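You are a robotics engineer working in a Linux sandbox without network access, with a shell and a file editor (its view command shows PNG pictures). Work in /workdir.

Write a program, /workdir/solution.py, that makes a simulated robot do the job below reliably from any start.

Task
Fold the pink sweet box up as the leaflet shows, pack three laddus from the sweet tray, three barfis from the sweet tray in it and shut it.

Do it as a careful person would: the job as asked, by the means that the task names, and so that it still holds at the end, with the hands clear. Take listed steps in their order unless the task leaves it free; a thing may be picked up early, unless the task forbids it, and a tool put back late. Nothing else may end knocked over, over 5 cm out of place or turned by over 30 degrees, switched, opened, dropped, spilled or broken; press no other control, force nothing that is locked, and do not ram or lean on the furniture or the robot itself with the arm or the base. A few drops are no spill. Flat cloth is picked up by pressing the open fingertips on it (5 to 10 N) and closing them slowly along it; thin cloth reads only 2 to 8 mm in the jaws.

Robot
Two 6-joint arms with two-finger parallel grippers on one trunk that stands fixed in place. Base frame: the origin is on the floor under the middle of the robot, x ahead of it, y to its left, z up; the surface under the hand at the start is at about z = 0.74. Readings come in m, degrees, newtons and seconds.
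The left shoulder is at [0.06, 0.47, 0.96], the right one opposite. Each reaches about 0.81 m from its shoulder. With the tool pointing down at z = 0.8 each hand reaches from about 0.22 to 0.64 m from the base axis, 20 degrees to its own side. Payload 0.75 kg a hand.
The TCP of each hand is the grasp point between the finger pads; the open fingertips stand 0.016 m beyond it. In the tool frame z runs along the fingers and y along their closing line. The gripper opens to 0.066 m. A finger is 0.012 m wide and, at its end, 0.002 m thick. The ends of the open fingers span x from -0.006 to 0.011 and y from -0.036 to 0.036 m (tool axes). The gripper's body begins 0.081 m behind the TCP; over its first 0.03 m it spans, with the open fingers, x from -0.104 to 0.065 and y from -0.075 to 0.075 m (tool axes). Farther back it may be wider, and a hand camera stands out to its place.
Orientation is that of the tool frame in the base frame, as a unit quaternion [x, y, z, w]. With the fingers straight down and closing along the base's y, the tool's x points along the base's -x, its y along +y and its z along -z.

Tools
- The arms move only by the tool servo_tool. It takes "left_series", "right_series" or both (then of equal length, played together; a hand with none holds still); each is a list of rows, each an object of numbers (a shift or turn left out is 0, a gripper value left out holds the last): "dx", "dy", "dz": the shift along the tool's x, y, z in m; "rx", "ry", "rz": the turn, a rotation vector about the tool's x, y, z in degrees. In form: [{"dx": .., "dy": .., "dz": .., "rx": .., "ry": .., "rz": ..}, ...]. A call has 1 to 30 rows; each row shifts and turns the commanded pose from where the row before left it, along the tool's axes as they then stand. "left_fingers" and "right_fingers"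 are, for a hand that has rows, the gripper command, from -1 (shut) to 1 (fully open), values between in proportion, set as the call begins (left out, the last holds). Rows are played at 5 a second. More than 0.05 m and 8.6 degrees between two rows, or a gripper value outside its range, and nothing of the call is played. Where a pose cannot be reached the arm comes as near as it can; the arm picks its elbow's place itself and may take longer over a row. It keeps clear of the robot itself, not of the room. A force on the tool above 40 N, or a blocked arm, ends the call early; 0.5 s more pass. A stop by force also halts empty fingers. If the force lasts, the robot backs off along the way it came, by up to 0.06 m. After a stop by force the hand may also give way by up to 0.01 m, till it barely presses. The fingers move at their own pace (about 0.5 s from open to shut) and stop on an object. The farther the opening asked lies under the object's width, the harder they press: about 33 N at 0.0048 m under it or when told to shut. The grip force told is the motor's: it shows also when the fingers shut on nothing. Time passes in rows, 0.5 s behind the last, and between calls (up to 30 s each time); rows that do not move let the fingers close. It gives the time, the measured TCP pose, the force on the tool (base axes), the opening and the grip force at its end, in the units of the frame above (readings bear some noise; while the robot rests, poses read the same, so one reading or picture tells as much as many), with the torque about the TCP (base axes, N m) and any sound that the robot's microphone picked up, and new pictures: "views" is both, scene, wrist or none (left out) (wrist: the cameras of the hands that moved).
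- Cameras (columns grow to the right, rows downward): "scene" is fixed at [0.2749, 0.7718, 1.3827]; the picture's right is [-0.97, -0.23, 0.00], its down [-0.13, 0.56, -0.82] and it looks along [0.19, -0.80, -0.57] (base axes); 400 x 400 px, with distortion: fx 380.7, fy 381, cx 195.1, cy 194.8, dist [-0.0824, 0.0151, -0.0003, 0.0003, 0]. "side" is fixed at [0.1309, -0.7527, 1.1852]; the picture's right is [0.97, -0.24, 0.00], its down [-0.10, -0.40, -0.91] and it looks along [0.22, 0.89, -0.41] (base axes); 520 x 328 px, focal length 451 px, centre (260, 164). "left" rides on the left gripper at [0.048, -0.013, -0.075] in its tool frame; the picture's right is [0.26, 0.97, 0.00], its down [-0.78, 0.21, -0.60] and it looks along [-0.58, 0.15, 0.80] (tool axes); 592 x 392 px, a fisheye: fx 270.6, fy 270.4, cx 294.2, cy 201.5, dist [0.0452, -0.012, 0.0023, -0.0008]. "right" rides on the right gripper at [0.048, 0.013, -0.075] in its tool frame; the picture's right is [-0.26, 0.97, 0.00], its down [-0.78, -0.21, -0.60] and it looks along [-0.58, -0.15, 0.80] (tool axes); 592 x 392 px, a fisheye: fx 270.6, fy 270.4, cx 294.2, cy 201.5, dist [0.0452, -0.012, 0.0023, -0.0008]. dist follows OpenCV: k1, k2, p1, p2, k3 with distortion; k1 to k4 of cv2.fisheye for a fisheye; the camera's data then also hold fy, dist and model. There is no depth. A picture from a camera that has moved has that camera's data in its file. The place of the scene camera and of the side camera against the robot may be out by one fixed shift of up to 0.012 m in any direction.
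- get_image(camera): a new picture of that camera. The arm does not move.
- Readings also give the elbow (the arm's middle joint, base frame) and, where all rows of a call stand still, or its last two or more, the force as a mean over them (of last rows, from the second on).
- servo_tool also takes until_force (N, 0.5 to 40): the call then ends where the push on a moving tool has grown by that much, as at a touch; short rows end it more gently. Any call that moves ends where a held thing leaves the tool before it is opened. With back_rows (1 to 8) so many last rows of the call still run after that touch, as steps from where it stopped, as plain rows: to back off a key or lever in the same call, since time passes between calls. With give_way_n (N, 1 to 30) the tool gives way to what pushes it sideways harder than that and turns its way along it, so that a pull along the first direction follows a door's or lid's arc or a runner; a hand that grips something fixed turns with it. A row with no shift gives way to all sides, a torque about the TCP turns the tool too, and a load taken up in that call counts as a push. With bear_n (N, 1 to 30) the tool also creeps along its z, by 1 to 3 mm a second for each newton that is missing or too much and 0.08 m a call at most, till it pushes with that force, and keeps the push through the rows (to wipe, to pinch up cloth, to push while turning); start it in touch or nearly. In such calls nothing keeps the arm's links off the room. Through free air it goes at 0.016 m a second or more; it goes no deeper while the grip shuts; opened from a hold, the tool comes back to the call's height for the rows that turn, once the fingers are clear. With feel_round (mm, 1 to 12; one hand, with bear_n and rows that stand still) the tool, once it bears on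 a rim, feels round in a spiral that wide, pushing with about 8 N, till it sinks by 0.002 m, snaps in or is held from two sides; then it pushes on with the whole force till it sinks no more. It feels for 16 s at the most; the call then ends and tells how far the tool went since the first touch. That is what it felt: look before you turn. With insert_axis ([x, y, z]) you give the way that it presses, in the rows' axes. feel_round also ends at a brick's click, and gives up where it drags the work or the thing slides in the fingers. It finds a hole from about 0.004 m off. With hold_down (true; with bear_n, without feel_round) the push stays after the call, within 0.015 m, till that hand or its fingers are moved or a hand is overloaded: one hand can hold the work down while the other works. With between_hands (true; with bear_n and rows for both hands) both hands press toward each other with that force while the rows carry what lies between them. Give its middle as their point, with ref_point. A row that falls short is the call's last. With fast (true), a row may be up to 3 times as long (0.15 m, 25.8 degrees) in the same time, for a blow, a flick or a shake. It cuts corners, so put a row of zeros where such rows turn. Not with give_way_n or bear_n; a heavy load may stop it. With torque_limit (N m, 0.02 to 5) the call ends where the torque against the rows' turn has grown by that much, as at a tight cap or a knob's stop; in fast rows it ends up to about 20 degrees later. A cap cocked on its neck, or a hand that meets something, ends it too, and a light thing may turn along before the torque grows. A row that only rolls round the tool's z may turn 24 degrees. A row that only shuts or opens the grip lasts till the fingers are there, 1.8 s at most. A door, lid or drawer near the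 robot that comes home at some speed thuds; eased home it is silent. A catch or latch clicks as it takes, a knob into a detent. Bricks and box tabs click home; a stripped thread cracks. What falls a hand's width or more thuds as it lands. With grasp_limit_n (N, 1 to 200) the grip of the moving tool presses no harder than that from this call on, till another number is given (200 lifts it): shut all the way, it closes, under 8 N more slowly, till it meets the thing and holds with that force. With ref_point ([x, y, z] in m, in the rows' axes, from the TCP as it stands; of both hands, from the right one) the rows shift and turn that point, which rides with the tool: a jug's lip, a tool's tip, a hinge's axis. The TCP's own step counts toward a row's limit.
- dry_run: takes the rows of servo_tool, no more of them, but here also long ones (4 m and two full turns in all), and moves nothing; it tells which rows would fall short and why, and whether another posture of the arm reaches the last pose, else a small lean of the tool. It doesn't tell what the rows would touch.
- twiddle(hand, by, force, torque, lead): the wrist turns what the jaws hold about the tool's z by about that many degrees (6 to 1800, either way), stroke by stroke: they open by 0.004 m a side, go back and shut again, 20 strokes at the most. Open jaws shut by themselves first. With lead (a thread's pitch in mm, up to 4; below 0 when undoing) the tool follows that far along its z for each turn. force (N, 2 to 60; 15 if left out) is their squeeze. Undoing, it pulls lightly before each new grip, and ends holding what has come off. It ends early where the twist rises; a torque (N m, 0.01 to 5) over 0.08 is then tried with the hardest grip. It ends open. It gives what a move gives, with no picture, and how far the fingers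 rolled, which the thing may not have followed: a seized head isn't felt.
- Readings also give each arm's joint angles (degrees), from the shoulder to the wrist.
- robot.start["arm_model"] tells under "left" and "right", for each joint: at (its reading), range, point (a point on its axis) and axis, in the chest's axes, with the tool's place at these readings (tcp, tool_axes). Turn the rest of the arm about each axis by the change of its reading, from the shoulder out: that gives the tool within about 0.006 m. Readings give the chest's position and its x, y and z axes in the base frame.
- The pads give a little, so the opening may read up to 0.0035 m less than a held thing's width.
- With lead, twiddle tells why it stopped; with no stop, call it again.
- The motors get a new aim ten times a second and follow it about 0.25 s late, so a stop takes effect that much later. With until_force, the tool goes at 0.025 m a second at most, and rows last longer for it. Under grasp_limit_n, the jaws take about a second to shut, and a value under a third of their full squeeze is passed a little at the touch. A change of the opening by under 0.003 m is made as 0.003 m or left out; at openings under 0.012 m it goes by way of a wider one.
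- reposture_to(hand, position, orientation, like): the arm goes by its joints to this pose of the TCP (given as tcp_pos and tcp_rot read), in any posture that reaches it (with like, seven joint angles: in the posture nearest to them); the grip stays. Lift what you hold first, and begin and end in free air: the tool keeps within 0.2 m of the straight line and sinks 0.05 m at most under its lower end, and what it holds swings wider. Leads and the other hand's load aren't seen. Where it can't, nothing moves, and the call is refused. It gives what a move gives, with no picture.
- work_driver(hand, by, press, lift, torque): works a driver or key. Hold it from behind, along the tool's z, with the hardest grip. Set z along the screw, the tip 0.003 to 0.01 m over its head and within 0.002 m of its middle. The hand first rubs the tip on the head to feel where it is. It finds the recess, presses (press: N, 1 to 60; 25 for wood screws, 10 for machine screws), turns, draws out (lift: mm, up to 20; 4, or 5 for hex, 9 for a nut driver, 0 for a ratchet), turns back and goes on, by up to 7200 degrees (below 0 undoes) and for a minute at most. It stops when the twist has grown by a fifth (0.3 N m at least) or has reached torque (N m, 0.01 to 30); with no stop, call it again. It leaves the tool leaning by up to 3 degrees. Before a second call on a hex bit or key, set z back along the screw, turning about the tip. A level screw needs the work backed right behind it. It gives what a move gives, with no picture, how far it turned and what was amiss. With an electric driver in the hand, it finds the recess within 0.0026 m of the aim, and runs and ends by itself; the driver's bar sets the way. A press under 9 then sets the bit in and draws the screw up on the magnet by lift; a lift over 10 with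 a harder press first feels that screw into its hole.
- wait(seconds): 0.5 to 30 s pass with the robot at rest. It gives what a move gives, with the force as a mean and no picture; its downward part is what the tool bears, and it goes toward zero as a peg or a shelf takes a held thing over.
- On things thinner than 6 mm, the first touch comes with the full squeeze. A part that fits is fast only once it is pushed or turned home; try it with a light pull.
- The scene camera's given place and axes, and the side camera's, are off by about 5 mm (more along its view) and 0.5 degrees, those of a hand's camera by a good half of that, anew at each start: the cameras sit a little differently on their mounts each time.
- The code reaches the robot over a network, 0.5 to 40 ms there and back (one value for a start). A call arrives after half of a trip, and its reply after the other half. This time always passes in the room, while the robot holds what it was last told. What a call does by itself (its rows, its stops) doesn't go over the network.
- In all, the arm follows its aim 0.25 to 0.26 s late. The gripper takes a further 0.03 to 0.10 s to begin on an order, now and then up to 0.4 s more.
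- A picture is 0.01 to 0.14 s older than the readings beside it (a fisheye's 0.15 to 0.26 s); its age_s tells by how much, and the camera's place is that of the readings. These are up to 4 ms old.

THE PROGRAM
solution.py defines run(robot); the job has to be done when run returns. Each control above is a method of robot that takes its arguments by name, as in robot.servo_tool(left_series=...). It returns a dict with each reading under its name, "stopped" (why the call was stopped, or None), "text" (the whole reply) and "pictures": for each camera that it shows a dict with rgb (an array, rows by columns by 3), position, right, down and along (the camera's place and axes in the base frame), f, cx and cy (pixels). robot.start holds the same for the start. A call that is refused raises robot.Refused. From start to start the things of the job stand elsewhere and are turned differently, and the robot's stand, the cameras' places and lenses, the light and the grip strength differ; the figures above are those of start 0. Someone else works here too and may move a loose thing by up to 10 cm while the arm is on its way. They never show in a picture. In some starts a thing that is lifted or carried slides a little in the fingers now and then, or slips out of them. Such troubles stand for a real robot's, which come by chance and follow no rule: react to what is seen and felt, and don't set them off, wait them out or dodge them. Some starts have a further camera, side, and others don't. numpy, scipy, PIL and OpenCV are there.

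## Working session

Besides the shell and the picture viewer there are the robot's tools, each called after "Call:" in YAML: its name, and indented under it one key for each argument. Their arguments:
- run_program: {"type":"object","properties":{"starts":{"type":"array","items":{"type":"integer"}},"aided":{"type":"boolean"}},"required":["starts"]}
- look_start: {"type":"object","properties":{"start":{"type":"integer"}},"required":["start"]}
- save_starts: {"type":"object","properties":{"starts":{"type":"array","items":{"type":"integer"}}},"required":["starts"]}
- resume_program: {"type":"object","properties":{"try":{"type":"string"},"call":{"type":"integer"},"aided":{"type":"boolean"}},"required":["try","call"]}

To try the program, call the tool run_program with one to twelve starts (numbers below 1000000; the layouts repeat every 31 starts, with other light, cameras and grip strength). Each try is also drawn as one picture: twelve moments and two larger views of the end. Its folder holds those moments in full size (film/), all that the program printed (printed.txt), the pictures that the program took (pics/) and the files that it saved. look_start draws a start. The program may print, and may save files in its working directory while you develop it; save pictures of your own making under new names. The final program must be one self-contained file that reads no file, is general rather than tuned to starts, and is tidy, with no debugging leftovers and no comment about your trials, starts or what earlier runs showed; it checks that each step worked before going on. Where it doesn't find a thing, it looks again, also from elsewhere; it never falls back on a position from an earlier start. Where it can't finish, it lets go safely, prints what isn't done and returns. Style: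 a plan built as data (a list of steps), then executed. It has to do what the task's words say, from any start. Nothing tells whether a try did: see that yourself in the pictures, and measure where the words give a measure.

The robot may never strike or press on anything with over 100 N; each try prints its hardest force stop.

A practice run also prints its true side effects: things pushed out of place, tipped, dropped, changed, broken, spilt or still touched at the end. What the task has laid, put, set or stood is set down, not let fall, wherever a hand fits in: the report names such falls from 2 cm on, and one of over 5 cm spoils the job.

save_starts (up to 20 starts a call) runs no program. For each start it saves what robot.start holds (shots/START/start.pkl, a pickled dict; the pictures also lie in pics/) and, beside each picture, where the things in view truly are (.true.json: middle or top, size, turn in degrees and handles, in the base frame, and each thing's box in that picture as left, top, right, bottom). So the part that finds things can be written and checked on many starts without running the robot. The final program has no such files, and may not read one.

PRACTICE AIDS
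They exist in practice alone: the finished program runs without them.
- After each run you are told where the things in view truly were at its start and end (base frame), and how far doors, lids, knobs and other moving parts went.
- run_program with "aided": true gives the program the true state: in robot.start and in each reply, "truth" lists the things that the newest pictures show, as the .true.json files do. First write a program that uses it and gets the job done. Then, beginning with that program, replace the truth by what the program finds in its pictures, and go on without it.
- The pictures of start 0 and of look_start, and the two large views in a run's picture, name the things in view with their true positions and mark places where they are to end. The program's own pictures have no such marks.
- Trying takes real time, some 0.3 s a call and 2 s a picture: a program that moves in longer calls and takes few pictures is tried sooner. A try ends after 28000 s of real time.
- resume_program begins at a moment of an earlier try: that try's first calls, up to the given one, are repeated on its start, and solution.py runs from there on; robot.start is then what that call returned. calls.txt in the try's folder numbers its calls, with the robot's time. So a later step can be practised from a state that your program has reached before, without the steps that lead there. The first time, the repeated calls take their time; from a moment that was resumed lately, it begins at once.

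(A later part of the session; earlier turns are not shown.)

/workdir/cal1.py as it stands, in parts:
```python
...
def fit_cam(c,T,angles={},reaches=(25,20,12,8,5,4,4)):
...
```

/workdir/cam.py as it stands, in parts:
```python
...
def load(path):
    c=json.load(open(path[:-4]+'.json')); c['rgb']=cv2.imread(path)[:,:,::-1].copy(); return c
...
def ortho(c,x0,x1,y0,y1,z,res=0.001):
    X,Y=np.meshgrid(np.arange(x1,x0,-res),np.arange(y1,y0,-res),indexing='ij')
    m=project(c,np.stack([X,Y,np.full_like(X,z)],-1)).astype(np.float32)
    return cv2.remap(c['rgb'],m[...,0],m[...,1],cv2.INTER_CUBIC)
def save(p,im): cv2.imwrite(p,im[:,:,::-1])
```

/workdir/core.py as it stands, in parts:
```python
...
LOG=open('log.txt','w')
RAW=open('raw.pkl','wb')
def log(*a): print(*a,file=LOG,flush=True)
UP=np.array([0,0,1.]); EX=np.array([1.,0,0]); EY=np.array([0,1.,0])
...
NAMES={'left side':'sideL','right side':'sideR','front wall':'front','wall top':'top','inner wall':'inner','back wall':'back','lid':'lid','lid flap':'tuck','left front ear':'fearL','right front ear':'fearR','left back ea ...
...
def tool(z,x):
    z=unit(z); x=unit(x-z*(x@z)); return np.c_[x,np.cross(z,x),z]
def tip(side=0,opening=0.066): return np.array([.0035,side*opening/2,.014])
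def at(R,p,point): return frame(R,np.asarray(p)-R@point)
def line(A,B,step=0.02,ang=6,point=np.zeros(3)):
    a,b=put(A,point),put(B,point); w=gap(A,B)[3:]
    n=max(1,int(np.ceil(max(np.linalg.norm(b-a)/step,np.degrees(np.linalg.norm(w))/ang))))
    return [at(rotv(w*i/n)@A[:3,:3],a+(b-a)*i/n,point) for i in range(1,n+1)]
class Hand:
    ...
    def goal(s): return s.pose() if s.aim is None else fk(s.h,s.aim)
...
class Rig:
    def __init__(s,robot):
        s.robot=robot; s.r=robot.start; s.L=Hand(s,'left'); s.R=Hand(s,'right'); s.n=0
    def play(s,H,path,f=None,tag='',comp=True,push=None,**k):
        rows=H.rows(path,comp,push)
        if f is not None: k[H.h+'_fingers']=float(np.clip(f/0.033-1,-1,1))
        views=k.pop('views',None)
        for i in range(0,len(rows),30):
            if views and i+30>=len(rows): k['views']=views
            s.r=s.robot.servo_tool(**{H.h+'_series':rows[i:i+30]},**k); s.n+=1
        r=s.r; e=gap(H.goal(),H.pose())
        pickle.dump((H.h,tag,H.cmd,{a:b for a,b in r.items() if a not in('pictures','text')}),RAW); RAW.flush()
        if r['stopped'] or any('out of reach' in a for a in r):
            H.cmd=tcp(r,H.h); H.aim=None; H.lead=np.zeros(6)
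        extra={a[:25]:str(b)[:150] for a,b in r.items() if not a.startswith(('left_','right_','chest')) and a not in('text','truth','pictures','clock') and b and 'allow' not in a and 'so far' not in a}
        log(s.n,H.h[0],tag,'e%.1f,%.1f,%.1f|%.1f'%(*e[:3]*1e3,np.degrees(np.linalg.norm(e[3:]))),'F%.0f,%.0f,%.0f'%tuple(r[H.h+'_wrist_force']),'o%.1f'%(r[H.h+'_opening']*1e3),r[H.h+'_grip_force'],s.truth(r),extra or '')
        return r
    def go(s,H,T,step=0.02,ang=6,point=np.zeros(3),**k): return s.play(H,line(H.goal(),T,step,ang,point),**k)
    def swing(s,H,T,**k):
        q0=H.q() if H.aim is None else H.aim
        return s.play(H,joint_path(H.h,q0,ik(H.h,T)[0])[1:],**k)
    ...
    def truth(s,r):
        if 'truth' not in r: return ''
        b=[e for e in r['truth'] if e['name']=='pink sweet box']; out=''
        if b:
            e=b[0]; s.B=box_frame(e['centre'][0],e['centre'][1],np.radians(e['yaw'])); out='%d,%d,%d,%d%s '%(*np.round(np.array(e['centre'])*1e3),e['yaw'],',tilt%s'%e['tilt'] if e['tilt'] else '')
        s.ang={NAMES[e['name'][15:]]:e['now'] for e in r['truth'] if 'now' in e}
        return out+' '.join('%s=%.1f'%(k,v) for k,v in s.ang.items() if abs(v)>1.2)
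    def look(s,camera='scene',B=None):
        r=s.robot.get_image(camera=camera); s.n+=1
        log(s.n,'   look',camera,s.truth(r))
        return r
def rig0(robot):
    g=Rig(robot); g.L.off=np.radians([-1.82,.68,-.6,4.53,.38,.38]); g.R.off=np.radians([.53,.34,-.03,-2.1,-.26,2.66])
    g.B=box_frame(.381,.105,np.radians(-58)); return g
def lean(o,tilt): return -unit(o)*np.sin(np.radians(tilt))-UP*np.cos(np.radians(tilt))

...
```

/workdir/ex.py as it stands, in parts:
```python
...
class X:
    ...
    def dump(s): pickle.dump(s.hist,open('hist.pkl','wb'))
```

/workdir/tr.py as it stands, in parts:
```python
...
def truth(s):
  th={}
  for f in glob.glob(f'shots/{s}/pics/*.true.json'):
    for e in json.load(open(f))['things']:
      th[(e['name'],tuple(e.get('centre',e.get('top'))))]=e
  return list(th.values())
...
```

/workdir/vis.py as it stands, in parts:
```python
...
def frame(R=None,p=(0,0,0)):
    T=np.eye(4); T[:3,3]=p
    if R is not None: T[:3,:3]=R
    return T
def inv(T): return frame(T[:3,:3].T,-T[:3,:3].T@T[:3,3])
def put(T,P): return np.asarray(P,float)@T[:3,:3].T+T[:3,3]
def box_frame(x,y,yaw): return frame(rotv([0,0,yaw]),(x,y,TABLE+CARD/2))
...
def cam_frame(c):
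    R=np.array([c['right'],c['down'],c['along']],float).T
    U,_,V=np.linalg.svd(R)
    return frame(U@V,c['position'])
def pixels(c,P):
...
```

```bash
cd /workdir && ls start0/pics v runs && cat tr.py cam.py mont.py && cat shots/0/pics/000_scene.true.json | head -150
```

```text
runs:
003_start0
004_start0
005_start0
005_start9
006_start0
007_start0
008_start0
009_start0
010_start0
011_start0
012_start0

start0/pics:
000_left.json
000_left.png
000_right.json
000_right.png
000_scene.json
000_scene.png
000_side.json
000_side.png

v:
a.png
all0.png
all1.png
left.png
m.png
right.png
scene.png
side.png
import json,pickle,glob,numpy as np
def truth(s):
  th={}
  for f in glob.glob(f'shots/{s}/pics/*.true.json'):
    for e in json.load(open(f))['things']:
      th[(e['name'],tuple(e.get('centre',e.get('top'))))]=e
  return list(th.values())
def start(s): return pickle.load(open(f'shots/{s}/start.pkl','rb'))
import json,cv2,numpy as np
def load(path):
    c=json.load(open(path[:-4]+'.json')); c['rgb']=cv2.imread(path)[:,:,::-1].copy(); return c
def project(c,P):
    P=np.asarray(P,float)-np.array(c['position'])
    x=P@np.array(c['right']); y=P@np.array(c['down']); z=P@np.array(c['along'])
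    f=c['f']; fy=c.get('fy',f); k=c.get('dist')
    if c.get('model')=='fisheye':
        r=np.hypot(x,y)+1e-12; t=np.arctan2(r,z)
        td=t*(1+k[0]*t**2+k[1]*t**4+k[2]*t**6+k[3]*t**8)
        u,v=x/r*td,y/r*td
    else:
        u,v=x/z,y/z
        if k is not None:
            r2=u*u+v*v; g=1+k[0]*r2+k[1]*r2*r2+k[4]*r2**3
            u,v=u*g+2*k[2]*u*v+k[3]*(r2+2*u*u), v*g+k[2]*(r2+2*v*v)+2*k[3]*u*v
    return np.stack([f*u+c['cx'],fy*v+c['cy']],-1)
def pinhole(c,target,fov=60,size=(1200,900),up=(0,0,1)):
    a=np.array(target,float)-np.array(c['position']); a/=np.linalg.norm(a)
    r=np.cross(a,up); r/=np.linalg.norm(r); d=np.cross(a,r)
    W,H=size; f=W/2/np.tan(np.radians(fov/2))
    u,v=np.meshgrid((np.arange(W)-W/2)/f,(np.arange(H)-H/2)/f)
    P=np.array(c['position'])+a+u[...,None]*r+v[...,None]*d
    m=project(c,P).astype(np.float32)
    return cv2.remap(c['rgb'],m[...,0],m[...,1],cv2.INTER_CUBIC)
def ortho(c,x0,x1,y0,y1,z,res=0.001):
    X,Y=np.meshgrid(np.arange(x1,x0,-res),np.arange(y1,y0,-res),indexing='ij')
    m=project(c,np.stack([X,Y,np.full_like(X,z)],-1)).astype(np.float32)
    return cv2.remap(c['rgb'],m[...,0],m[...,1],cv2.INTER_CUBIC)
def save(p,im): cv2.imwrite(p,im[:,:,::-1])
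import sys,cv2,numpy as np
def mont(files,cols,out,w=592,rot=True):
    ims=[]
    for f in files:
        im=cv2.imread(f)
        if rot and ('_left' in f or '_right' in f): im=cv2.rotate(im,cv2.ROTATE_180)
        h=int(w*392/592)
        s=min(w/im.shape[1],h/im.shape[0]); im=cv2.resize(im,None,fx=s,fy=s,interpolation=cv2.INTER_AREA if s<1 else cv2.INTER_CUBIC)
        c=np.zeros((h,w,3),np.uint8); c[:im.shape[0],:im.shape[1]]=im[:h,:w]
        cv2.putText(c,f.split('/')[-1][:-4],(3,14),0,0.5,(0,255,255),1); ims.append(c)
    while len(ims)%cols: ims.append(np.zeros_like(ims[0]))
    cv2.imwrite(out,np.vstack([np.hstack(ims[i:i+cols]) for i in range(0,len(ims),cols)]))
if __name__=='__main__': mont(sys.argv[3:],int(sys.argv[1]),'v/m.png',int(sys.argv[2]))
{"time_s": 0.0, "things": [{"name": "pink sweet box", "centre": [0.381, 0.105, 0.741], "size": [0.183, 0.138, 0.003], "yaw": -58.0, "tilt": 0, "foot_top_z": [0.74, 0.743], "box": [177, 225, 259, 290]}, {"name": "laddu", "centre": [0.314, -0.228, 0.76], "size": [0.036, 0.036, 0.033], "yaw": -97.0, "tilt": 0, "foot_top_z": [0.744, 0.777], "box": [252, 174, 264, 186]}, {"name": "pink sweet box inside", "top": [0.383, 0.106, 0.743], "size": [0.156, 0.101], "yaw": -58.0}, {"name": "laddu", "centre": [0.464, -0.22, 0.76], "size": [0.036, 0.036, 0.033], "yaw": -177.0, "tilt": 0, "foot_top_z": [0.744, 0.777], "box": [203, 169, 215, 181]}, {"name": "laddu", "centre": [0.389, -0.224, 0.76], "size": [0.036, 0.036, 0.033], "yaw": -137.0, "tilt": 0, "foot_top_z": [0.744, 0.777], "box": [227, 171, 239, 183]}, {"name": "barfi", "centre": [0.46, -0.144, 0.754], "size": [0.036, 0.036, 0.02], "yaw": 89.0, "tilt": 0, "foot_top_z": [0.744, 0.764], "box": [198, 183, 213, 197]}, {"name": "barfi", "centre": [0.385, -0.148, 0.754], "size":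 [0.036, 0.036, 0.02], "yaw": 94.0, "tilt": 0, "foot_top_z": [0.744, 0.764], "box": [224, 186, 237, 199]}, {"name": "barfi", "centre": [0.31, -0.152, 0.754], "size": [0.036, 0.036, 0.02], "yaw": 99.0, "tilt": 0, "foot_top_z": [0.744, 0.764], "box": [250, 189, 263, 202]}, {"name": "sweet tray", "centre": [0.387, -0.186, 0.747], "size": [0.17, 0.25, 0.014], "yaw": 93.0, "tilt": 0, "foot_top_z": [0.74, 0.754], "box": [186, 168, 274, 209]}, {"name": "pink sweet box front wall", "centre": [0.304, 0.056, 0.741], "moves": "turns", "axis": [-0.53, 0.85, 0.0], "pivot": [0.323, 0.069, 0.741], "now": -0.0, "shut_open": [90.0, 0.0], "box": [227, 222, 277, 274]}, {"name": "pink sweet box wall top", "centre": [0.282, 0.043, 0.741], "moves": "turns", "axis": [-0.53, 0.85, 0.0], "pivot": [0.285, 0.045, 0.741], "now": -0.0, "shut_open": [90.0, 0.0], "box": [244, 222, 278, 269]}, {"name": "pink sweet box inner wall", "centre": [0.26, 0.029, 0.741], "handles": [[0.248, 0.022, 0.741]], "moves": "turns", "axis": [-0.53, 0.85, 0.0], "pivot": [0.279, 0.041, 0.741], "now": 0.0, "shut_open": [90.0, 0.0], "box": [246, 219, 293, 268]}, {"name": "pink sweet box left front ear", "centre": [0.241, 0.152, 0.741], "handles": [[0.227, 0.132, 0.741]], "moves": "turns", "axis": [-0.53, 0.85, 0.0], "pivot": [0.265, 0.168, 0.741], "now": -0.0, "shut_open": [90.0, 0.0], "box": [258, 269, 287, 288]}, {"name": "pink sweet box left side", "centre": [0.321, 0.202, 0.741], "moves": "turns", "axis": [0.85, 0.53, 0.0], "pivot": [0.333, 0.183, 0.741], "now": 0.0, "shut_open": [90.0, 0.0], "box": [203, 274, 266, 304]}, {"name": "pink sweet box right front ear", "centre": [0.362, -0.041, 0.741], "handles": [[0.341, -0.05, 0.741]], "moves": "turns", "axis": [-0.53, 0.85, 0.0], "pivot": [0.387, -0.027, 0.741], "now": -0.0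, "shut_open": [90.0, 0.0], "box": [220, 213, 246, 225]}, {"name": "pink sweet box right side", "centre": [0.442, 0.008, 0.741], "moves": "turns", "axis": [-0.85, -0.53, 0.0], "pivot": [0.43, 0.028, 0.741], "now": 0.0, "shut_open": [90.0, 0.0], "box": [173, 216, 226, 236]}]}
```

View /workdir/start0/pics/000_scene.png

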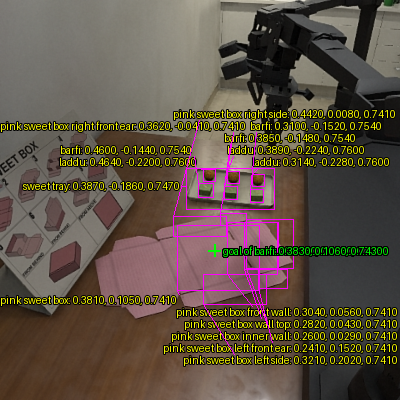

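View /workdir/start0/pics/000_side.png

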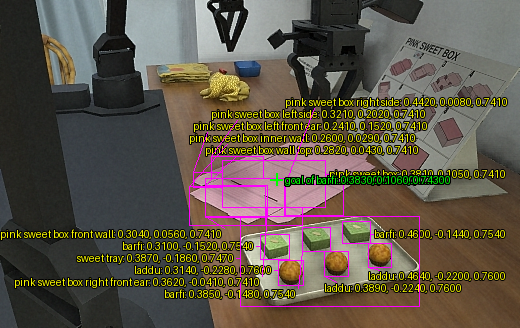

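```bash
cd /workdir && cat > lay.py <<'E'
from tr import *
from vis import *
import cam
ims=[]
for s in range(31):
    c=cam.load(f'shots/{s}/pics/000_scene.png')
    im=cam.ortho(c,0.05,0.80,-0.55,0.70,0.74,0.004).copy()
    th=truth(s)
    px=lambda p:(int((0.70-p[1])/0.004),int((0.80-p[0])/0.004))
    for x in (0.2,0.4,0.6): cv2.line(im,px((x,.7)),px((x,-.55)),(0,255,255),1)
    cv2.line(im,px((0.05,0)),px((.8,0)),(0,255,255),1)
    cv2.putText(im,str(s),(3,14),0,0.5,(255,255,0),1)
    ims.append(im)
    t=[e for e in th if e['name']=='sweet tray'][0]; b=[e for e in th if e['name']=='pink sweet box'][0]
    a=np.radians(t['yaw']); R=np.array([[np.cos(a),-np.sin(a)],[np.sin(a),np.cos(a)]])
    C=np.array([[1,1],[1,-1],[-1,-1],[-1,1]])*np.array(t['size'][:2])/2@R.T+t['centre'][:2]
    k=C[:,1].argmax()
    print(s,b['centre'][:2],b['yaw'],'tray',t['centre'][:2],t['yaw'],'leftmost',C[k].round(2),[ (e['name'],e.get('centre',[0,0])[:2]) for e in th if not e['name'].startswith(('pink','laddu','barfi','sweet tray'))])
ims.append(ims[0]*0);ims+= [ims[0]*0]*3
cam.save('v/a.png',np.vstack([np.hstack(ims[i:i+5]) for i in range(0,35,5)]))
E
python3 lay.py
```

```text
0 [0.381, 0.105] -58.0 tray [0.387, -0.186] 93.0 leftmost [ 0.51 -0.09] []
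1 [0.369, 0.205] -86.0 tray [0.489, -0.051] 121.0 leftmost [0.55 0.09] []Traceback (most recent call last):
  File "/workdir/lay.py", line 14, in <module>
    t=[e for e in th if e['name']=='sweet tray'][0]; b=[e for e in th if e['name']=='pink sweet box'][0]
      ~~~~~~~~~~~~~~~~~~~~~~~~~~~~~~~~~~~~~~~~~~^^^
IndexError: list index out of range
```

View /workdir/v/a.png

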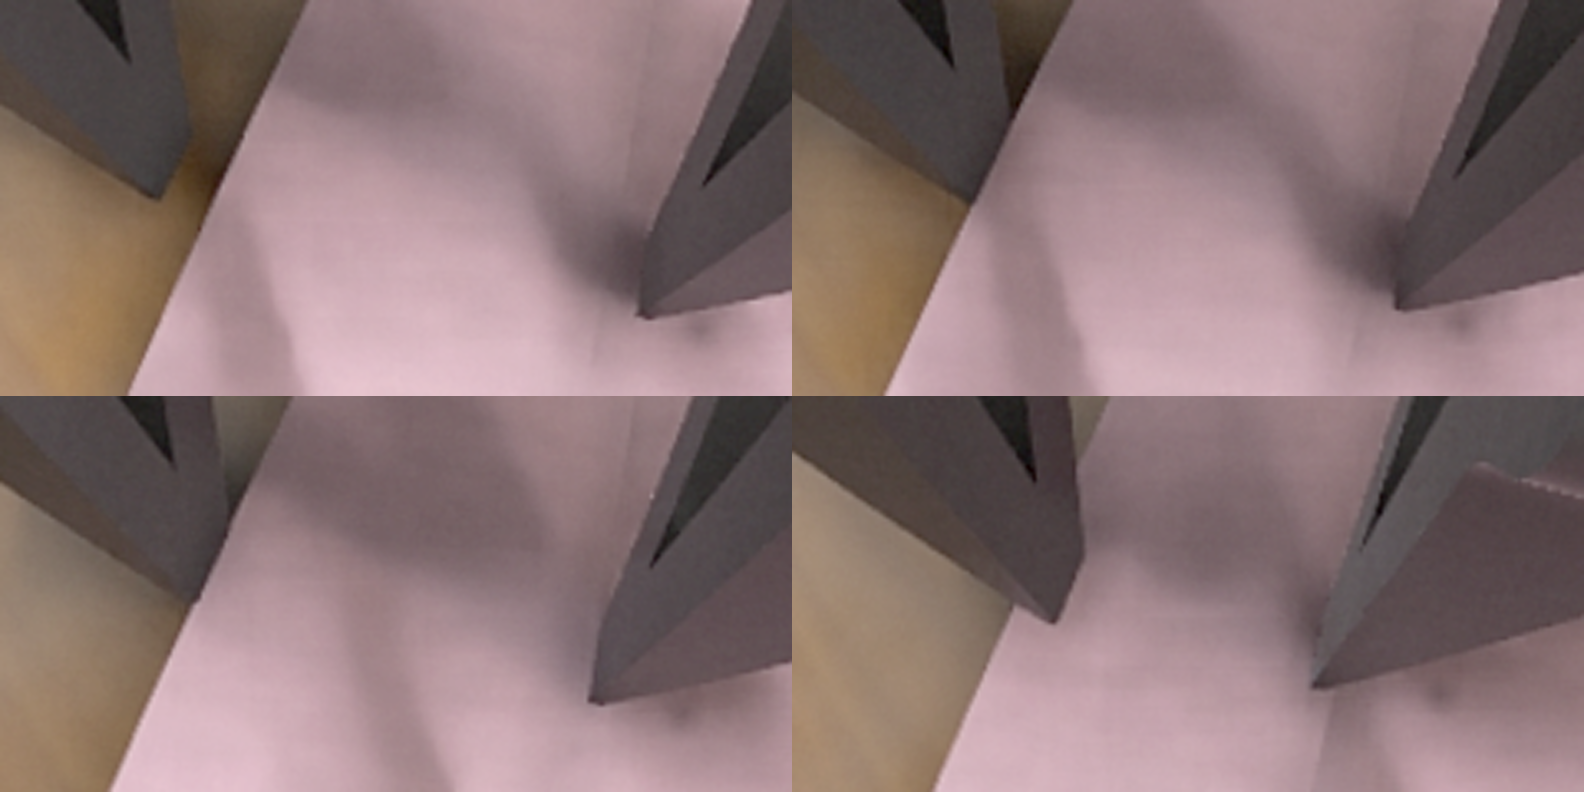

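```bash
cd /workdir && python3 - <<'E'
import re
s=open('lay.py').read()
s=s.replace("    t=[e for e in th if e['name']=='sweet tray'][0];","    if not [e for e in th if e['name']=='sweet tray']: print(s,'no tray',[(e['name'],e['centre']) for e in th if e['name'] in('laddu','pink sweet box')]); continue\n    t=[e for e in th if e['name']=='sweet tray'][0];")
open('lay.py','w').write(s)
E
python3 lay.py
```

```text
0 [0.381, 0.105] -58.0 tray [0.387, -0.186] 93.0 leftmost [ 0.51 -0.09] []
1 [0.369, 0.205] -86.0 tray [0.489, -0.051] 121.0 leftmost [0.55 0.09] []
2 no tray [('pink sweet box', [0.403, 0.171, 0.741]), ('laddu', [0.553, -0.127, 0.76]), ('laddu', [0.527, -0.197, 0.76]), ('laddu', [0.501, -0.268, 0.76])]
3 [0.38, 0.217] -98.0 tray [0.408, -0.024] 86.0 leftmost [0.29 0.07] []
4 [0.465, 0.113] -7.0 tray [0.494, -0.183] -106.0 leftmost [ 0.4  -0.07] []
5 [0.36, 0.084] -68.0 tray [0.446, -0.255] 13.0 leftmost [ 0.5  -0.11] []
6 [0.378, 0.214] -104.0 tray [0.466, -0.107] 100.0 leftmost [ 0.57 -0.  ] []
7 no tray [('pink sweet box', [0.358, 0.209, 0.741]), ('laddu', [0.521, -0.16, 0.76]), ('laddu', [0.586, -0.197, 0.76]), ('laddu', [0.456, -0.122, 0.76])]
8 no tray [('pink sweet box', [0.32, 0.178, 0.741]), ('laddu', [0.49, -0.004, 0.76]), ('laddu', [0.473, -0.077, 0.76]), ('laddu', [0.456, -0.15, 0.76])]
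9 [0.355, 0.147] -82.0 tray [0.445, -0.128] 146.0 leftmost [0.44 0.02] []
10 no tray [('pink sweet box', [0.422, 0.165, 0.741]), ('laddu', [0.446, -0.203, 0.76]), ('laddu', [0.499, -0.15, 0.76]), ('laddu', [0.552, -0.097, 0.76])]
11 [0.427, 0.224] 12.0 tray [0.378, -0.135] 98.0 leftmost [ 0.49 -0.03] []
12 [0.322, 0.218] 7.0 tray [0.374, -0.134] 117.0 leftmost [ 0.45 -0.  ] []
13 [0.427, 0.261] -31.0 tray [0.41, -0.062] -47.0 leftmost [0.44 0.09] []
14 [0.311, 0.193] -58.0 tray [0.364, -0.149] 167.0 leftmost [ 0.31 -0.01] []
15 no tray [('pink sweet box', [0.358, 0.226, 0.741]), ('laddu', [0.469, -0.077, 0.76]), ('laddu', [0.321, -0.097, 0.76]), ('laddu', [0.395, -0.087, 0.76])]
16 [0.32, 0.212] 49.0 tray [0.399, -0.188] 18.0 leftmost [ 0.44 -0.04] []
17 [0.327, 0.087] -89.0 tray [0.378, -0.186] -63.0 leftmost [ 0.45 -0.05] []
18 [0.361, 0.283] -69.0 tray [0.419, -0.071] -54.0 leftmost [0.47 0.07] []
19 no tray [('pink sweet box', [0.411, 0.232, 0.741]), ('laddu', [0.543, -0.045, 0.76]), ('laddu', [0.468, -0.039, 0.76]), ('laddu', [0.393, -0.033, 0.76])]
20 no tray [('pink sweet box', [0.337, 0.192, 0.741]), ('laddu', [0.405, -0.083, 0.76]), ('laddu', [0.525, -0.173, 0.76]), ('laddu', [0.465, -0.128, 0.76])]
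21 [0.35, 0.176] -77.0 tray [0.376, -0.076] -83.0 leftmost [0.49 0.02] []
22 [0.366, 0.217] -110.0 tray [0.433, -0.144] -16.0 leftmost [ 0.39 -0.  ] []
23 [0.317, 0.177] -97.0 tray [0.481, -0.117] -177.0 leftmost [0.56 0.01] []
24 [0.324, 0.179] -59.0 tray [0.43, -0.142] 105.0 leftmost [ 0.53 -0.03] []
25 [0.335, 0.29] -118.0 tray [0.437, -0.094] -36.0 leftmost [0.44 0.06] []
26 no tray [('pink sweet box', [0.314, 0.106, 0.741]), ('laddu', [0.43, -0.344, 0.76]), ('laddu', [0.426, -0.194, 0.76]), ('laddu', [0.428, -0.269, 0.76])]
27 [0.342, 0.12] -67.0 tray [0.497, -0.161] 32.0 leftmost [ 0.5  -0.01] []
28 no tray [('pink sweet box', [0.336, 0.144, 0.741]), ('laddu', [0.384, -0.082, 0.76]), ('laddu', [0.458, -0.098, 0.76]), ('laddu', [0.531, -0.113, 0.76])]
29 [0.321, 0.131] -88.0 tray [0.453, -0.167] -164.0 leftmost [ 0.5  -0.02] []
30 [0.412, 0.204] -14.0 tray [0.447, -0.131] -52.0 leftmost [0.49 0.01] []
```

View /workdir/v/a.png

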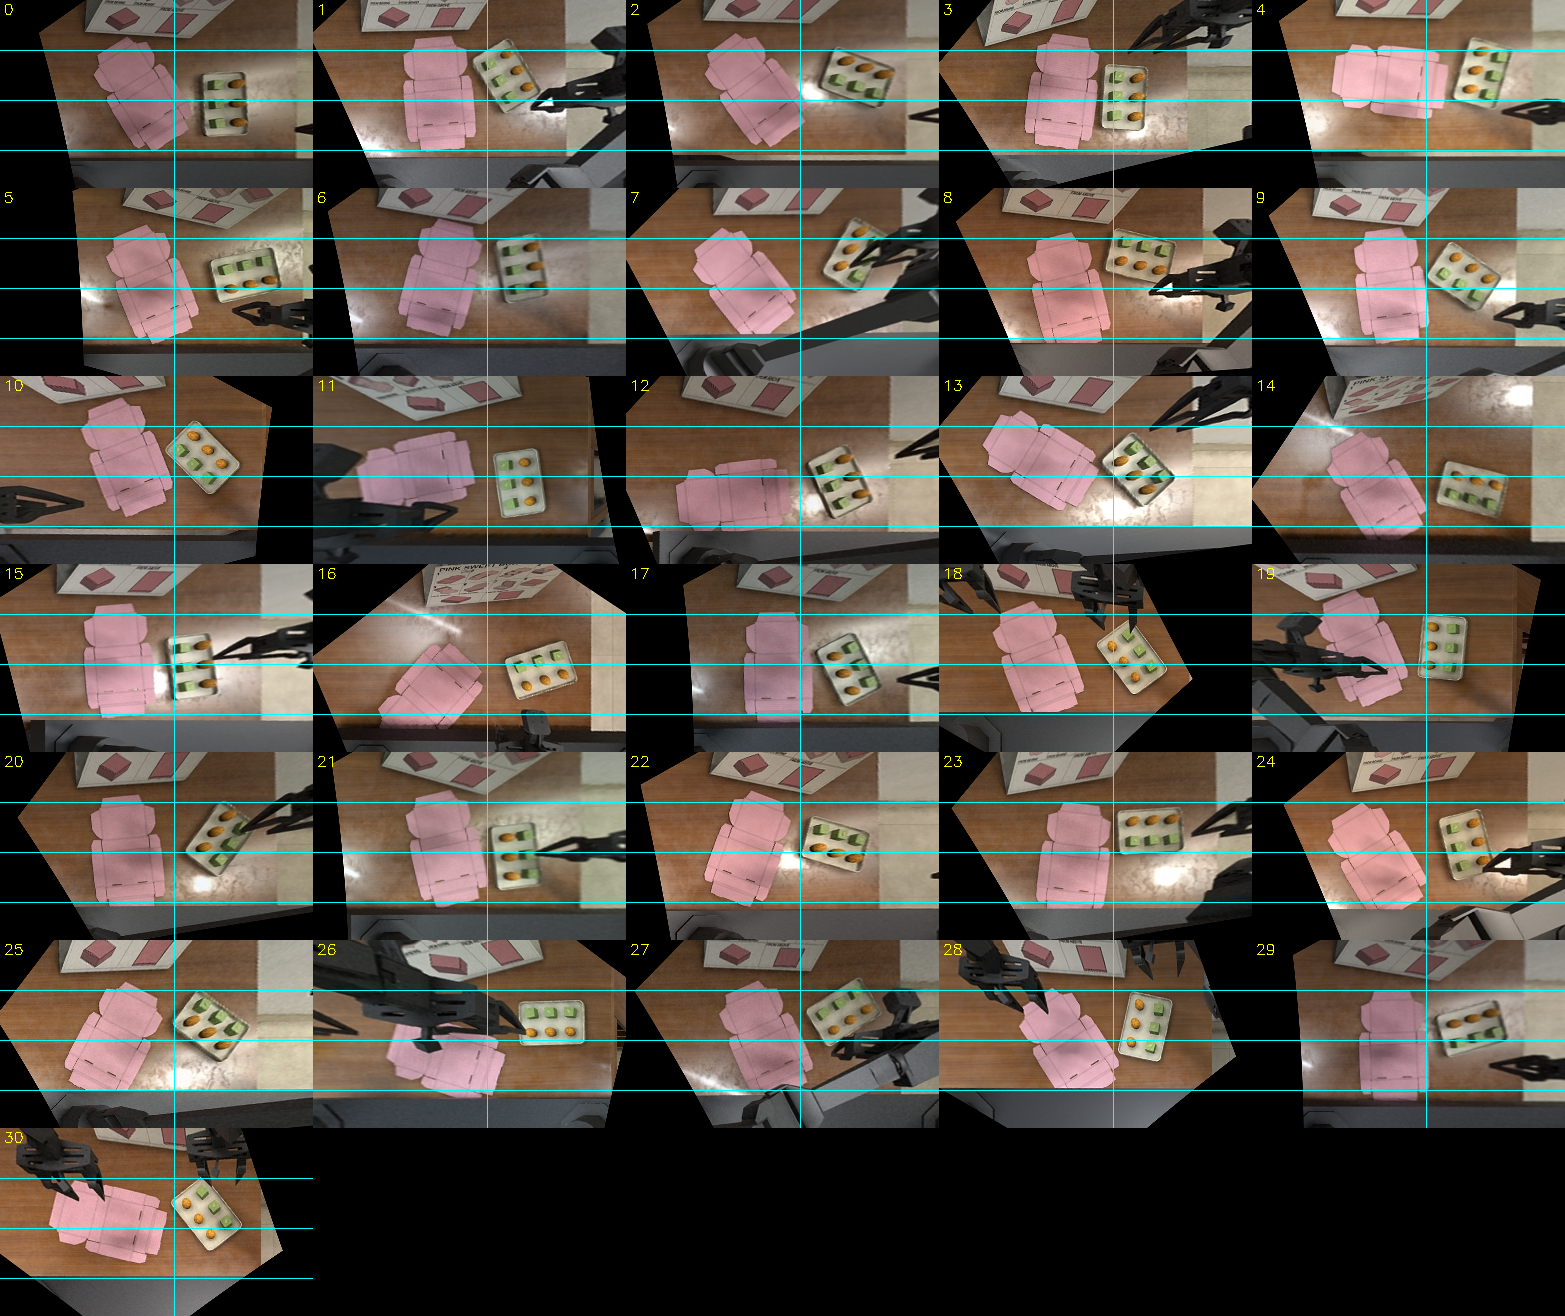

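```bash
cd /workdir && python3 - <<'E'
s=open('core.py').read()
s=s.replace("""        s.robot=robot; s.r=robot.start; s.L=Hand(s,'left'); s.R=Hand(s,'right'); s.n=0
""","""        s.robot=robot; s.r=robot.start; s.L=Hand(s,'left'); s.R=Hand(s,'right'); s.n=0; s.ang={}; s.B=None
    def save(s):
        st=dict(n=s.n,B=s.B,ang=dict(s.ang),key=np.r_[s.r['left_tcp_pos'],s.r['right_tcp_pos']],clock=s.r['clock'])
        for H in(s.L,s.R): st[H.h]={k:v for k,v in vars(H).items() if k!='rig'}
        pickle.dump(st,STATE); STATE.flush()
    def resume(s,name,n):
        f=open(f'/workdir/runs/{name}/state.pkl','rb')
        while True:
            st=pickle.load(f)
            if st['n']==n: break
        log('resumed',n,st['clock'],s.r['clock'],(np.r_[s.r['left_tcp_pos'],s.r['right_tcp_pos']]-st['key'])*1e3)
        s.n=st['n']; s.B=st['B']; s.ang=st['ang']
        for H in(s.L,s.R): vars(H).update(st[H.h])
        return s
""")
s=s.replace("RAW=open('raw.pkl','wb')","RAW=open('raw.pkl','wb'); STATE=open('state.pkl','wb')")
s=s.replace("""s.truth(r),extra or '')
""","""s.truth(r),extra or ''); s.save()
""")
s=s.replace("""        log(s.n,'   look',camera,s.truth(r))
""","""        log(s.n,'   look',camera,s.truth(r),s.all()); s.save()
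""")
s=s.replace("""        s.ang={NAMES[e['name'][15:]]:e['now'] for e in r['truth'] if 'now' in e}
        return out+' '.join('%s=%.1f'%(k,v) for k,v in s.ang.items() if abs(v)>1.2)
""","""        new={NAMES[e['name'][15:]]:e['now'] for e in r['truth'] if 'now' in e}
        out+=' '.join('%s=%.0f'%(k,v) for k,v in new.items() if abs(v-s.ang.get(k,0))>0.7); s.ang.update(new)
        return out
    def all(s): return '| '+' '.join('%s=%.0f'%(k,v) for k,v in s.ang.items() if abs(v)>1)
""")
open('core.py','w').write(s)
E
cat > solution.py <<'E'
import sys; sys.path.insert(0,'/workdir')
from core import *
def run(robot):
    g=rig0(robot); L,R=g.L,g.R
    for p,z in (((0.36,0.12,0.92),(-0.1,0,-1)),((0.40,0.2,0.85),(-0.5,0,-1))):
        g.swing(L,frame(tool(z,EX),p),tag='view',views='wrist')
    g.look('scene')
    c=put(g.B,[0,0.02,0]); Rl=tool(-UP,-g.B[:3,1])
    g.swing(L,at(Rl,c+UP*0.05,tip()),tag='over')
    g.go(L,at(Rl,c+UP*0.002,tip()),step=0.008,tag='near')
    g.play(L,[L.goal()]*3,push=-UP*8,tag='press')
    B1=box_frame(.36,.11,np.radians(-90))
    g.go(L,B1@inv(g.B)@L.goal(),step=0.005,ang=3,tag='slide')
    g.go(L,frame(None,UP*0.08)@L.goal(),push=UP*0,tag='up')
    g.look('scene')
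E
```

```text
(no output)
```

Call:
run_program:
  starts: [0]
  aided: true

```text
start 0: the program ran to its end; ended at 21 s after 9 calls; force stops 0; side effects: none; picture: runs/013_start0/film.png
truly, at the start (base frame, m): pink sweet box middle [0.381, 0.105, 0.741], turned -58.0 degrees; laddu middle [0.314, -0.228, 0.76], turned -97.0 degrees; pink sweet box inside top [0.383, 0.106, 0.743], turned -58.0 degrees; laddu middle [0.464, -0.22, 0.76], turned -177.0 degrees; laddu middle [0.389, -0.224, 0.76], turned -137.0 degrees; barfi middle [0.46, -0.144, 0.754], turned 89.0 degrees; barfi middle [0.385, -0.148, 0.754], turned 94.0 degrees; barfi middle [0.31, -0.152, 0.754], turned 99.0 degrees; sweet tray middle [0.387, -0.186, 0.747], turned 93.0 degrees; pink sweet box front wall middle [0.304, 0.056, 0.741], turned to -0.0 degrees (shut 90.0, open 0.0); pink sweet box wall top middle [0.282, 0.043, 0.741], turned to -0.0 degrees (shut 90.0, open 0.0); pink sweet box inner wall middle [0.26, 0.029, 0.741], turned to 0.0 degrees (shut 90.0, open 0.0); pink sweet box left front ear middle [0.241, 0.152, 0.741], turned to -0.0 degrees (shut 90.0, open 0.0); pink sweet box left side middle [0.321, 0.202, 0.741], turned to 0.0 degrees (shut 90.0, open 0.0); pink sweet box right front ear middle [0.362, -0.041, 0.741], turned to -0.0 degrees (shut 90.0, open 0.0); pink sweet box right side middle [0.442, 0.008, 0.741], turned to 0.0 degrees (shut 90.0, open 0.0)
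truly, at the end (base frame, m): pink sweet box middle [0.381, 0.105, 0.741], turned -58.0 degrees; laddu middle [0.314, -0.228, 0.76], turned -97.0 degrees; pink sweet box inside top [0.383, 0.106, 0.743], turned -58.0 degrees; laddu middle [0.464, -0.22, 0.76], turned -177.0 degrees; laddu middle [0.389, -0.224, 0.76], turned -137.0 degrees; barfi middle [0.46, -0.144, 0.754], turned 89.0 degrees; barfi middle [0.385, -0.148, 0.754], turned 94.0 degrees; barfi middle [0.31, -0.152, 0.754], turned 99.0 degrees; pink sweet box back wall middle [0.459, 0.154, 0.741], turned to 0.0 degrees (shut 90.0, open 0.0); pink sweet box front wall middle [0.303, 0.057, 0.742], turned to 0.0 degrees (shut 90.0, open 0.0); pink sweet box left side middle [0.321, 0.202, 0.742], turned to 0.0 degrees (shut 90.0, open 0.0); pink sweet box right side middle [0.442, 0.009, 0.742], turned to 0.0 degrees (shut 90.0, open 0.0); pink sweet box wall top middle [0.281, 0.043, 0.742], turned to -0.0 degrees (shut 90.0, open 0.0); pink sweet box left back ear middle [0.398, 0.25, 0.742], turned to 0.0 degrees (shut 90.0, open 0.0); pink sweet box right back ear middle [0.519, 0.057, 0.742], turned to 0.0 degrees (shut 90.0, open 0.0); pink sweet box inner wall middle [0.26, 0.029, 0.742], turned to -0.0 degrees (shut 90.0, open 0.0)
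truly, parts that move: pink sweet box front wall turns from 90 (shut) to 0 (open) degrees: -0 at the start, -0 to -0 on the way, 0 at the end; pink sweet box wall top turns from 90 (shut) to 0 (open) degrees: -0 at the start, -0 to -0 on the way, -0 at the end; pink sweet box inner wall turns from 90 (shut) to 0 (open) degrees: 0 at the start, 0 to 0 on the way, -0 at the end; pink sweet box left front ear turns from 90 (shut) to 0 (open) degrees: -0 at the start, -0 to -0 on the way, 0 at the end; pink sweet box left side turns from 90 (shut) to 0 (open) degrees: 0 at the start, 0 to 0 on the way, 0 at the end; pink sweet box right front ear turns from 90 (shut) to 0 (open) degrees: -0 at the start, -0 to -0 on the way, -0 at the end; pink sweet box right side turns from 90 (shut) to 0 (open) degrees: 0 at the start, 0 to 0 on the way, 0 at the end; pink sweet box back wall turns from 90 (shut) to 0 (open) degrees: -0 at the start, -0 to -0 on the way, 0 at the end
```

```bash
cd /workdir && cat $(./last)/log.txt; ls $(./last)/pics; python3 mont.py 2 700 $(./last)/pics/00[12]*left.png
```

```text
1 l view e0.5,-1.4,1.1|0.4 F1,-0,1 o65.9 0.0 381,105,741,-58  
2 l view e1.0,-1.0,-0.5|0.5 F-5,2,-0 o65.9 0.1 381,105,741,-58  
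3    look scene 381,105,741,-58  | 
4 l over e-0.5,-1.8,-0.7|0.4 F3,-2,-1 o65.9 0.1 381,105,741,-58  
5 l near e-0.1,-2.1,-0.1|0.4 F1,0,1 o65.9 0.0 381,105,741,-58  
6 l press e-0.5,-1.4,-0.7|0.2 F2,-1,16 o65.9 0.1 381,105,741,-58  
7 l slide e0.0,0.0,-0.8|0.6 F1,-1,2 o65.9 0.0 381,105,741,-58  
8 l up e0.7,-2.5,-1.3|0.3 F0,1,-3 o65.9 0.0 381,105,741,-58  
9    look scene 381,105,741,-58  | 
000_left.json
000_left.png
000_right.json
000_right.png
000_scene.json
000_scene.png
000_side.json
000_side.png
001_left.json
001_left.png
003_left.json
003_left.png
004_scene.json
004_scene.png
012_scene.json
012_scene.png
```

View /workdir/v/m.png

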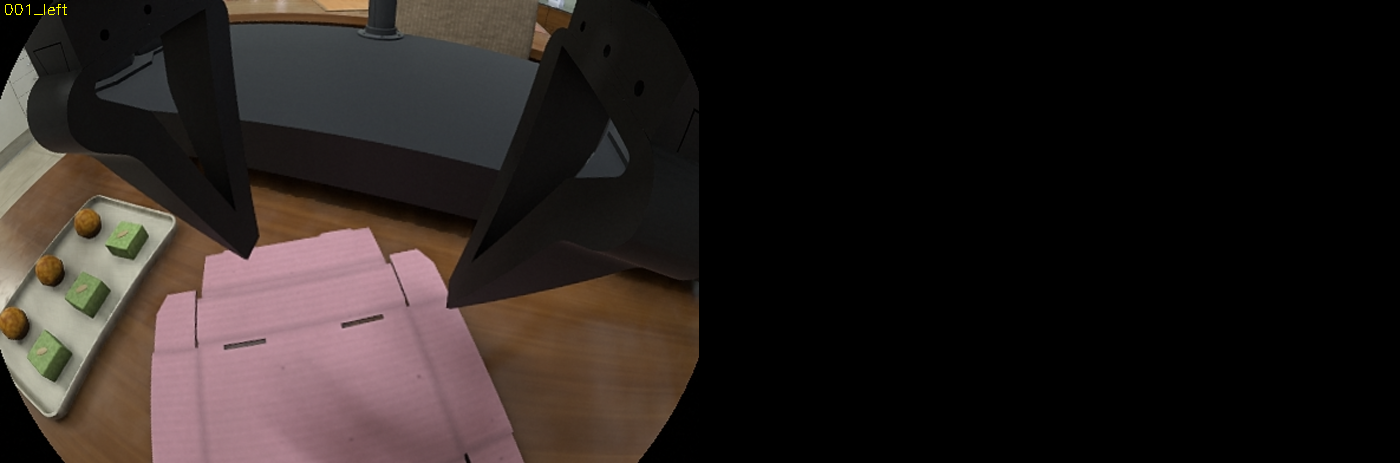

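```bash
cd /workdir && cat > plat.py <<'E'
from kin import *
import cam,sys
from cal1 import *
d='runs/013_start0/pics/'
ims=[]
B=box_frame(.381,.105,np.radians(-58))
for n in('001','003'):
    c=cam.load(d+n+'_left.png'); T,idx,r,uv,A=fit_cam(c,inv(cam_frame(c))@B)
    im=c['rgb'].astype(float); im=np.uint8(255*(im/255)**0.55).copy()
    im=cv2.resize(im,None,fx=1.5,fy=1.5)
    W=T@inv(B)
    for x,z,col in((.2,.83,(255,0,0)),(.2,.78,(0,255,0)),(.18,.74,(0,255,255)),(.2,.80,(255,255,0))):
        P=np.array([(x,y,z) for y in np.linspace(0,.3,10)])
        for u in pixels(c,put(W,P))*1.5: cv2.circle(im,tuple(np.int32(u)),2,col,-1)
    ims.append(cv2.rotate(im,cv2.ROTATE_180)[:400,100:800])
cam.save('v/a.png',np.hstack(ims))
E
python3 plat.py
cat > solution.py <<'E'
import sys; sys.path.insert(0,'/workdir')
from core import *
def run(robot):
    g=rig0(robot); L,R=g.L,g.R
    for F,tilt,w in((16,0,.066),(8,10,.066),(8,-10,.066),(8,25,.066),(8,0,0),(16,0,0)):
        c=put(g.B,[0,0.02,0]); Y=g.B[:3,1]; Rl=tool(lean(Y,tilt) if tilt else -UP,-Y)
        tp=tip(0,w)
        if tilt: tp=tp+[-.005*np.sign(Rl[2,0]),0,0]
        g.swing(L,at(Rl,c+UP*0.03,tp),tag=f'over {F} {tilt} {w}',f=w)
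        g.go(L,at(Rl,c+UP*0.001,tp),step=0.008,tag='near')
        g.play(L,[L.goal()]*3,push=-UP*F,tag='press')
        g.go(L,frame(None,EY*0.02)@L.goal(),step=0.004,tag='slide')
        g.go(L,frame(None,UP*0.03)@L.goal(),push=UP*0,tag='up')
E
```

```text
(no output)
```

Call:
run_program:
  starts: [0]
  aided: true

```text
start 0: the program ran to its end; ended at 38 s after 30 calls; force stops 0; side effects: none; picture: runs/014_start0/film.png
truly, at the start (base frame, m): pink sweet box middle [0.381, 0.105, 0.741], turned -58.0 degrees; laddu middle [0.314, -0.228, 0.76], turned -97.0 degrees; pink sweet box inside top [0.383, 0.106, 0.743], turned -58.0 degrees; laddu middle [0.464, -0.22, 0.76], turned -177.0 degrees; laddu middle [0.389, -0.224, 0.76], turned -137.0 degrees; barfi middle [0.46, -0.144, 0.754], turned 89.0 degrees; barfi middle [0.385, -0.148, 0.754], turned 94.0 degrees; barfi middle [0.31, -0.152, 0.754], turned 99.0 degrees; sweet tray middle [0.387, -0.186, 0.747], turned 93.0 degrees; pink sweet box front wall middle [0.304, 0.056, 0.741], turned to -0.0 degrees (shut 90.0, open 0.0); pink sweet box wall top middle [0.282, 0.043, 0.741], turned to -0.0 degrees (shut 90.0, open 0.0); pink sweet box inner wall middle [0.26, 0.029, 0.741], turned to 0.0 degrees (shut 90.0, open 0.0); pink sweet box left front ear middle [0.241, 0.152, 0.741], turned to -0.0 degrees (shut 90.0, open 0.0); pink sweet box left side middle [0.321, 0.202, 0.741], turned to 0.0 degrees (shut 90.0, open 0.0); pink sweet box right front ear middle [0.362, -0.041, 0.741], turned to -0.0 degrees (shut 90.0, open 0.0); pink sweet box right side middle [0.442, 0.008, 0.741], turned to 0.0 degrees (shut 90.0, open 0.0)
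truly, at the end (base frame, m): pink sweet box middle [0.358, 0.191, 0.741], turned -62.0 degrees; laddu middle [0.314, -0.228, 0.76], turned -97.0 degrees; pink sweet box inside top [0.359, 0.191, 0.743], turned -62.0 degrees; laddu middle [0.464, -0.22, 0.76], turned -177.0 degrees; laddu middle [0.389, -0.224, 0.76], turned -137.0 degrees; barfi middle [0.46, -0.144, 0.754], turned 89.0 degrees; barfi middle [0.385, -0.148, 0.754], turned 94.0 degrees; barfi middle [0.31, -0.152, 0.754], turned 99.0 degrees; pink sweet box back wall middle [0.438, 0.234, 0.741], turned to 0.0 degrees (shut 90.0, open 0.0); pink sweet box left side middle [0.303, 0.291, 0.742], turned to 0.0 degrees (shut 90.0, open 0.0); pink sweet box right side middle [0.412, 0.09, 0.742], turned to 0.0 degrees (shut 90.0, open 0.0); pink sweet box front wall middle [0.277, 0.147, 0.742], turned to 0.0 degrees (shut 90.0, open 0.0); pink sweet box left back ear middle [0.384, 0.334, 0.742], turned to 0.0 degrees (shut 90.0, open 0.0); pink sweet box right back ear middle [0.492, 0.134, 0.742], turned to 0.0 degrees (shut 90.0, open 0.0); pink sweet box lid middle [0.514, 0.275, 0.741], turned to -0.0 degrees (shut 90.0, open 0.0); pink sweet box wall top middle [0.254, 0.135, 0.742], turned to -0.0 degrees (shut 90.0, open 0.0)
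truly, parts that move: pink sweet box front wall turns from 90 (shut) to 0 (open) degrees: -0 at the start, -0 to -0 on the way, 0 at the end; pink sweet box wall top turns from 90 (shut) to 0 (open) degrees: -0 at the start, -0 to -0 on the way, -0 at the end; pink sweet box inner wall turns from 90 (shut) to 0 (open) degrees: 0 at the start, 0 to 0 on the way, 0 at the end; pink sweet box left front ear turns from 90 (shut) to 0 (open) degrees: -0 at the start, -0 to -0 on the way, -0 at the end; pink sweet box left side turns from 90 (shut) to 0 (open) degrees: 0 at the start, 0 to 0 on the way, 0 at the end; pink sweet box right front ear turns from 90 (shut) to 0 (open) degrees: -0 at the start, -0 to -0 on the way, -0 at the end; pink sweet box right side turns from 90 (shut) to 0 (open) degrees: 0 at the start, 0 to 0 on the way, 0 at the end; pink sweet box back wall turns from 90 (shut) to 0 (open) degrees: -0 at the start, -0 to -0 on the way, 0 at the end
```

```bash
cd /workdir && cat $(./last)/log.txt | grep -v near
```

```text
1 l over 16 0 0.066 e0.9,-0.7,1.1|0.5 F1,-0,1 o65.9 0.0 381,105,741,-58  
3 l press e-0.7,0.1,-0.2|0.7 F0,-1,24 o65.9 0.2 382,104,741,-58  
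4 l slide e-6.7,-9.1,0.1|0.9 F4,-7,11 o65.1 0.1 377,115,741,-58  
5 l up e-1.0,-0.3,-1.9|0.7 F0,-0,-2 o65.9 0.1 376,118,742,-59  
6 l over 8 10 0.066 e0.4,-0.8,-0.6|0.2 F-3,2,0 o65.9 0.0 376,118,742,-59  
8 l press e0.5,-2.8,-0.4|0.4 F0,-2,13 o65.5 0.0 376,118,741,-59  
9 l slide e-3.8,-7.0,0.1|0.8 F2,-5,5 o65.9 0.0 372,131,741,-59  
10 l up e-0.5,1.3,-2.6|0.6 F-0,0,-2 o65.9 0.1 372,132,742,-59  
11 l over 8 -10 0.066 e-0.2,-2.7,-0.4|0.4 F3,-2,-2 o65.9 0.0 372,132,742,-59  
13 l press e-0.4,-2.2,0.2|0.7 F2,-0,16 o65.5 0.2 372,132,741,-59  
14 l slide e-5.5,-8.1,0.5|0.9 F1,-4,5 o65.5 0.0 368,144,741,-59  
15 l up e-1.1,-1.4,-1.5|0.4 F1,0,-2 o65.9 0.0 368,145,742,-60  
16 l over 8 25 0.066 e0.9,-1.4,-0.8|0.3 F-3,2,0 o65.9 0.1 368,145,742,-60  
18 l press e0.7,-2.6,-0.3|0.2 F-2,-0,14 o65.9 0.1 368,145,741,-60  
19 l slide e-2.0,-5.1,0.3|2.0 F3,-4,7 o65.9 0.1 366,159,741,-60  
20 l up e-1.3,0.4,-2.7|0.5 F1,-1,-2 o65.9 0.1 366,161,742,-60  
21 l over 8 0 0 e-0.5,-3.4,0.8|0.6 F2,-2,-0 o0.0 25.8 366,161,742,-60  
23 l press e-0.5,-1.9,0.1|0.2 F-0,1,18 o0.0 25.6 366,161,741,-60  
24 l slide e-3.7,-7.0,0.1|1.0 F2,-4,5 o0.0 25.5 363,174,741,-61  
25 l up e0.1,-1.2,-0.6|0.3 F-0,0,-2 o0.0 25.7 363,175,742,-61  
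26 l over 16 0 0 e0.1,-2.6,2.1|0.5 F-2,2,1 o0.0 25.5 363,175,742,-61  
28 l press e-0.4,-2.1,-0.0|0.4 F-1,2,25 o0.0 25.4 363,175,741,-61  
29 l slide e-5.2,-8.8,0.3|1.3 F2,-6,9 o0.0 26.0 358,188,741,-62  
30 l up e-0.2,0.1,-0.2|0.3 F0,-0,-1 o0.0 26.0 358,191,741,-62  
```

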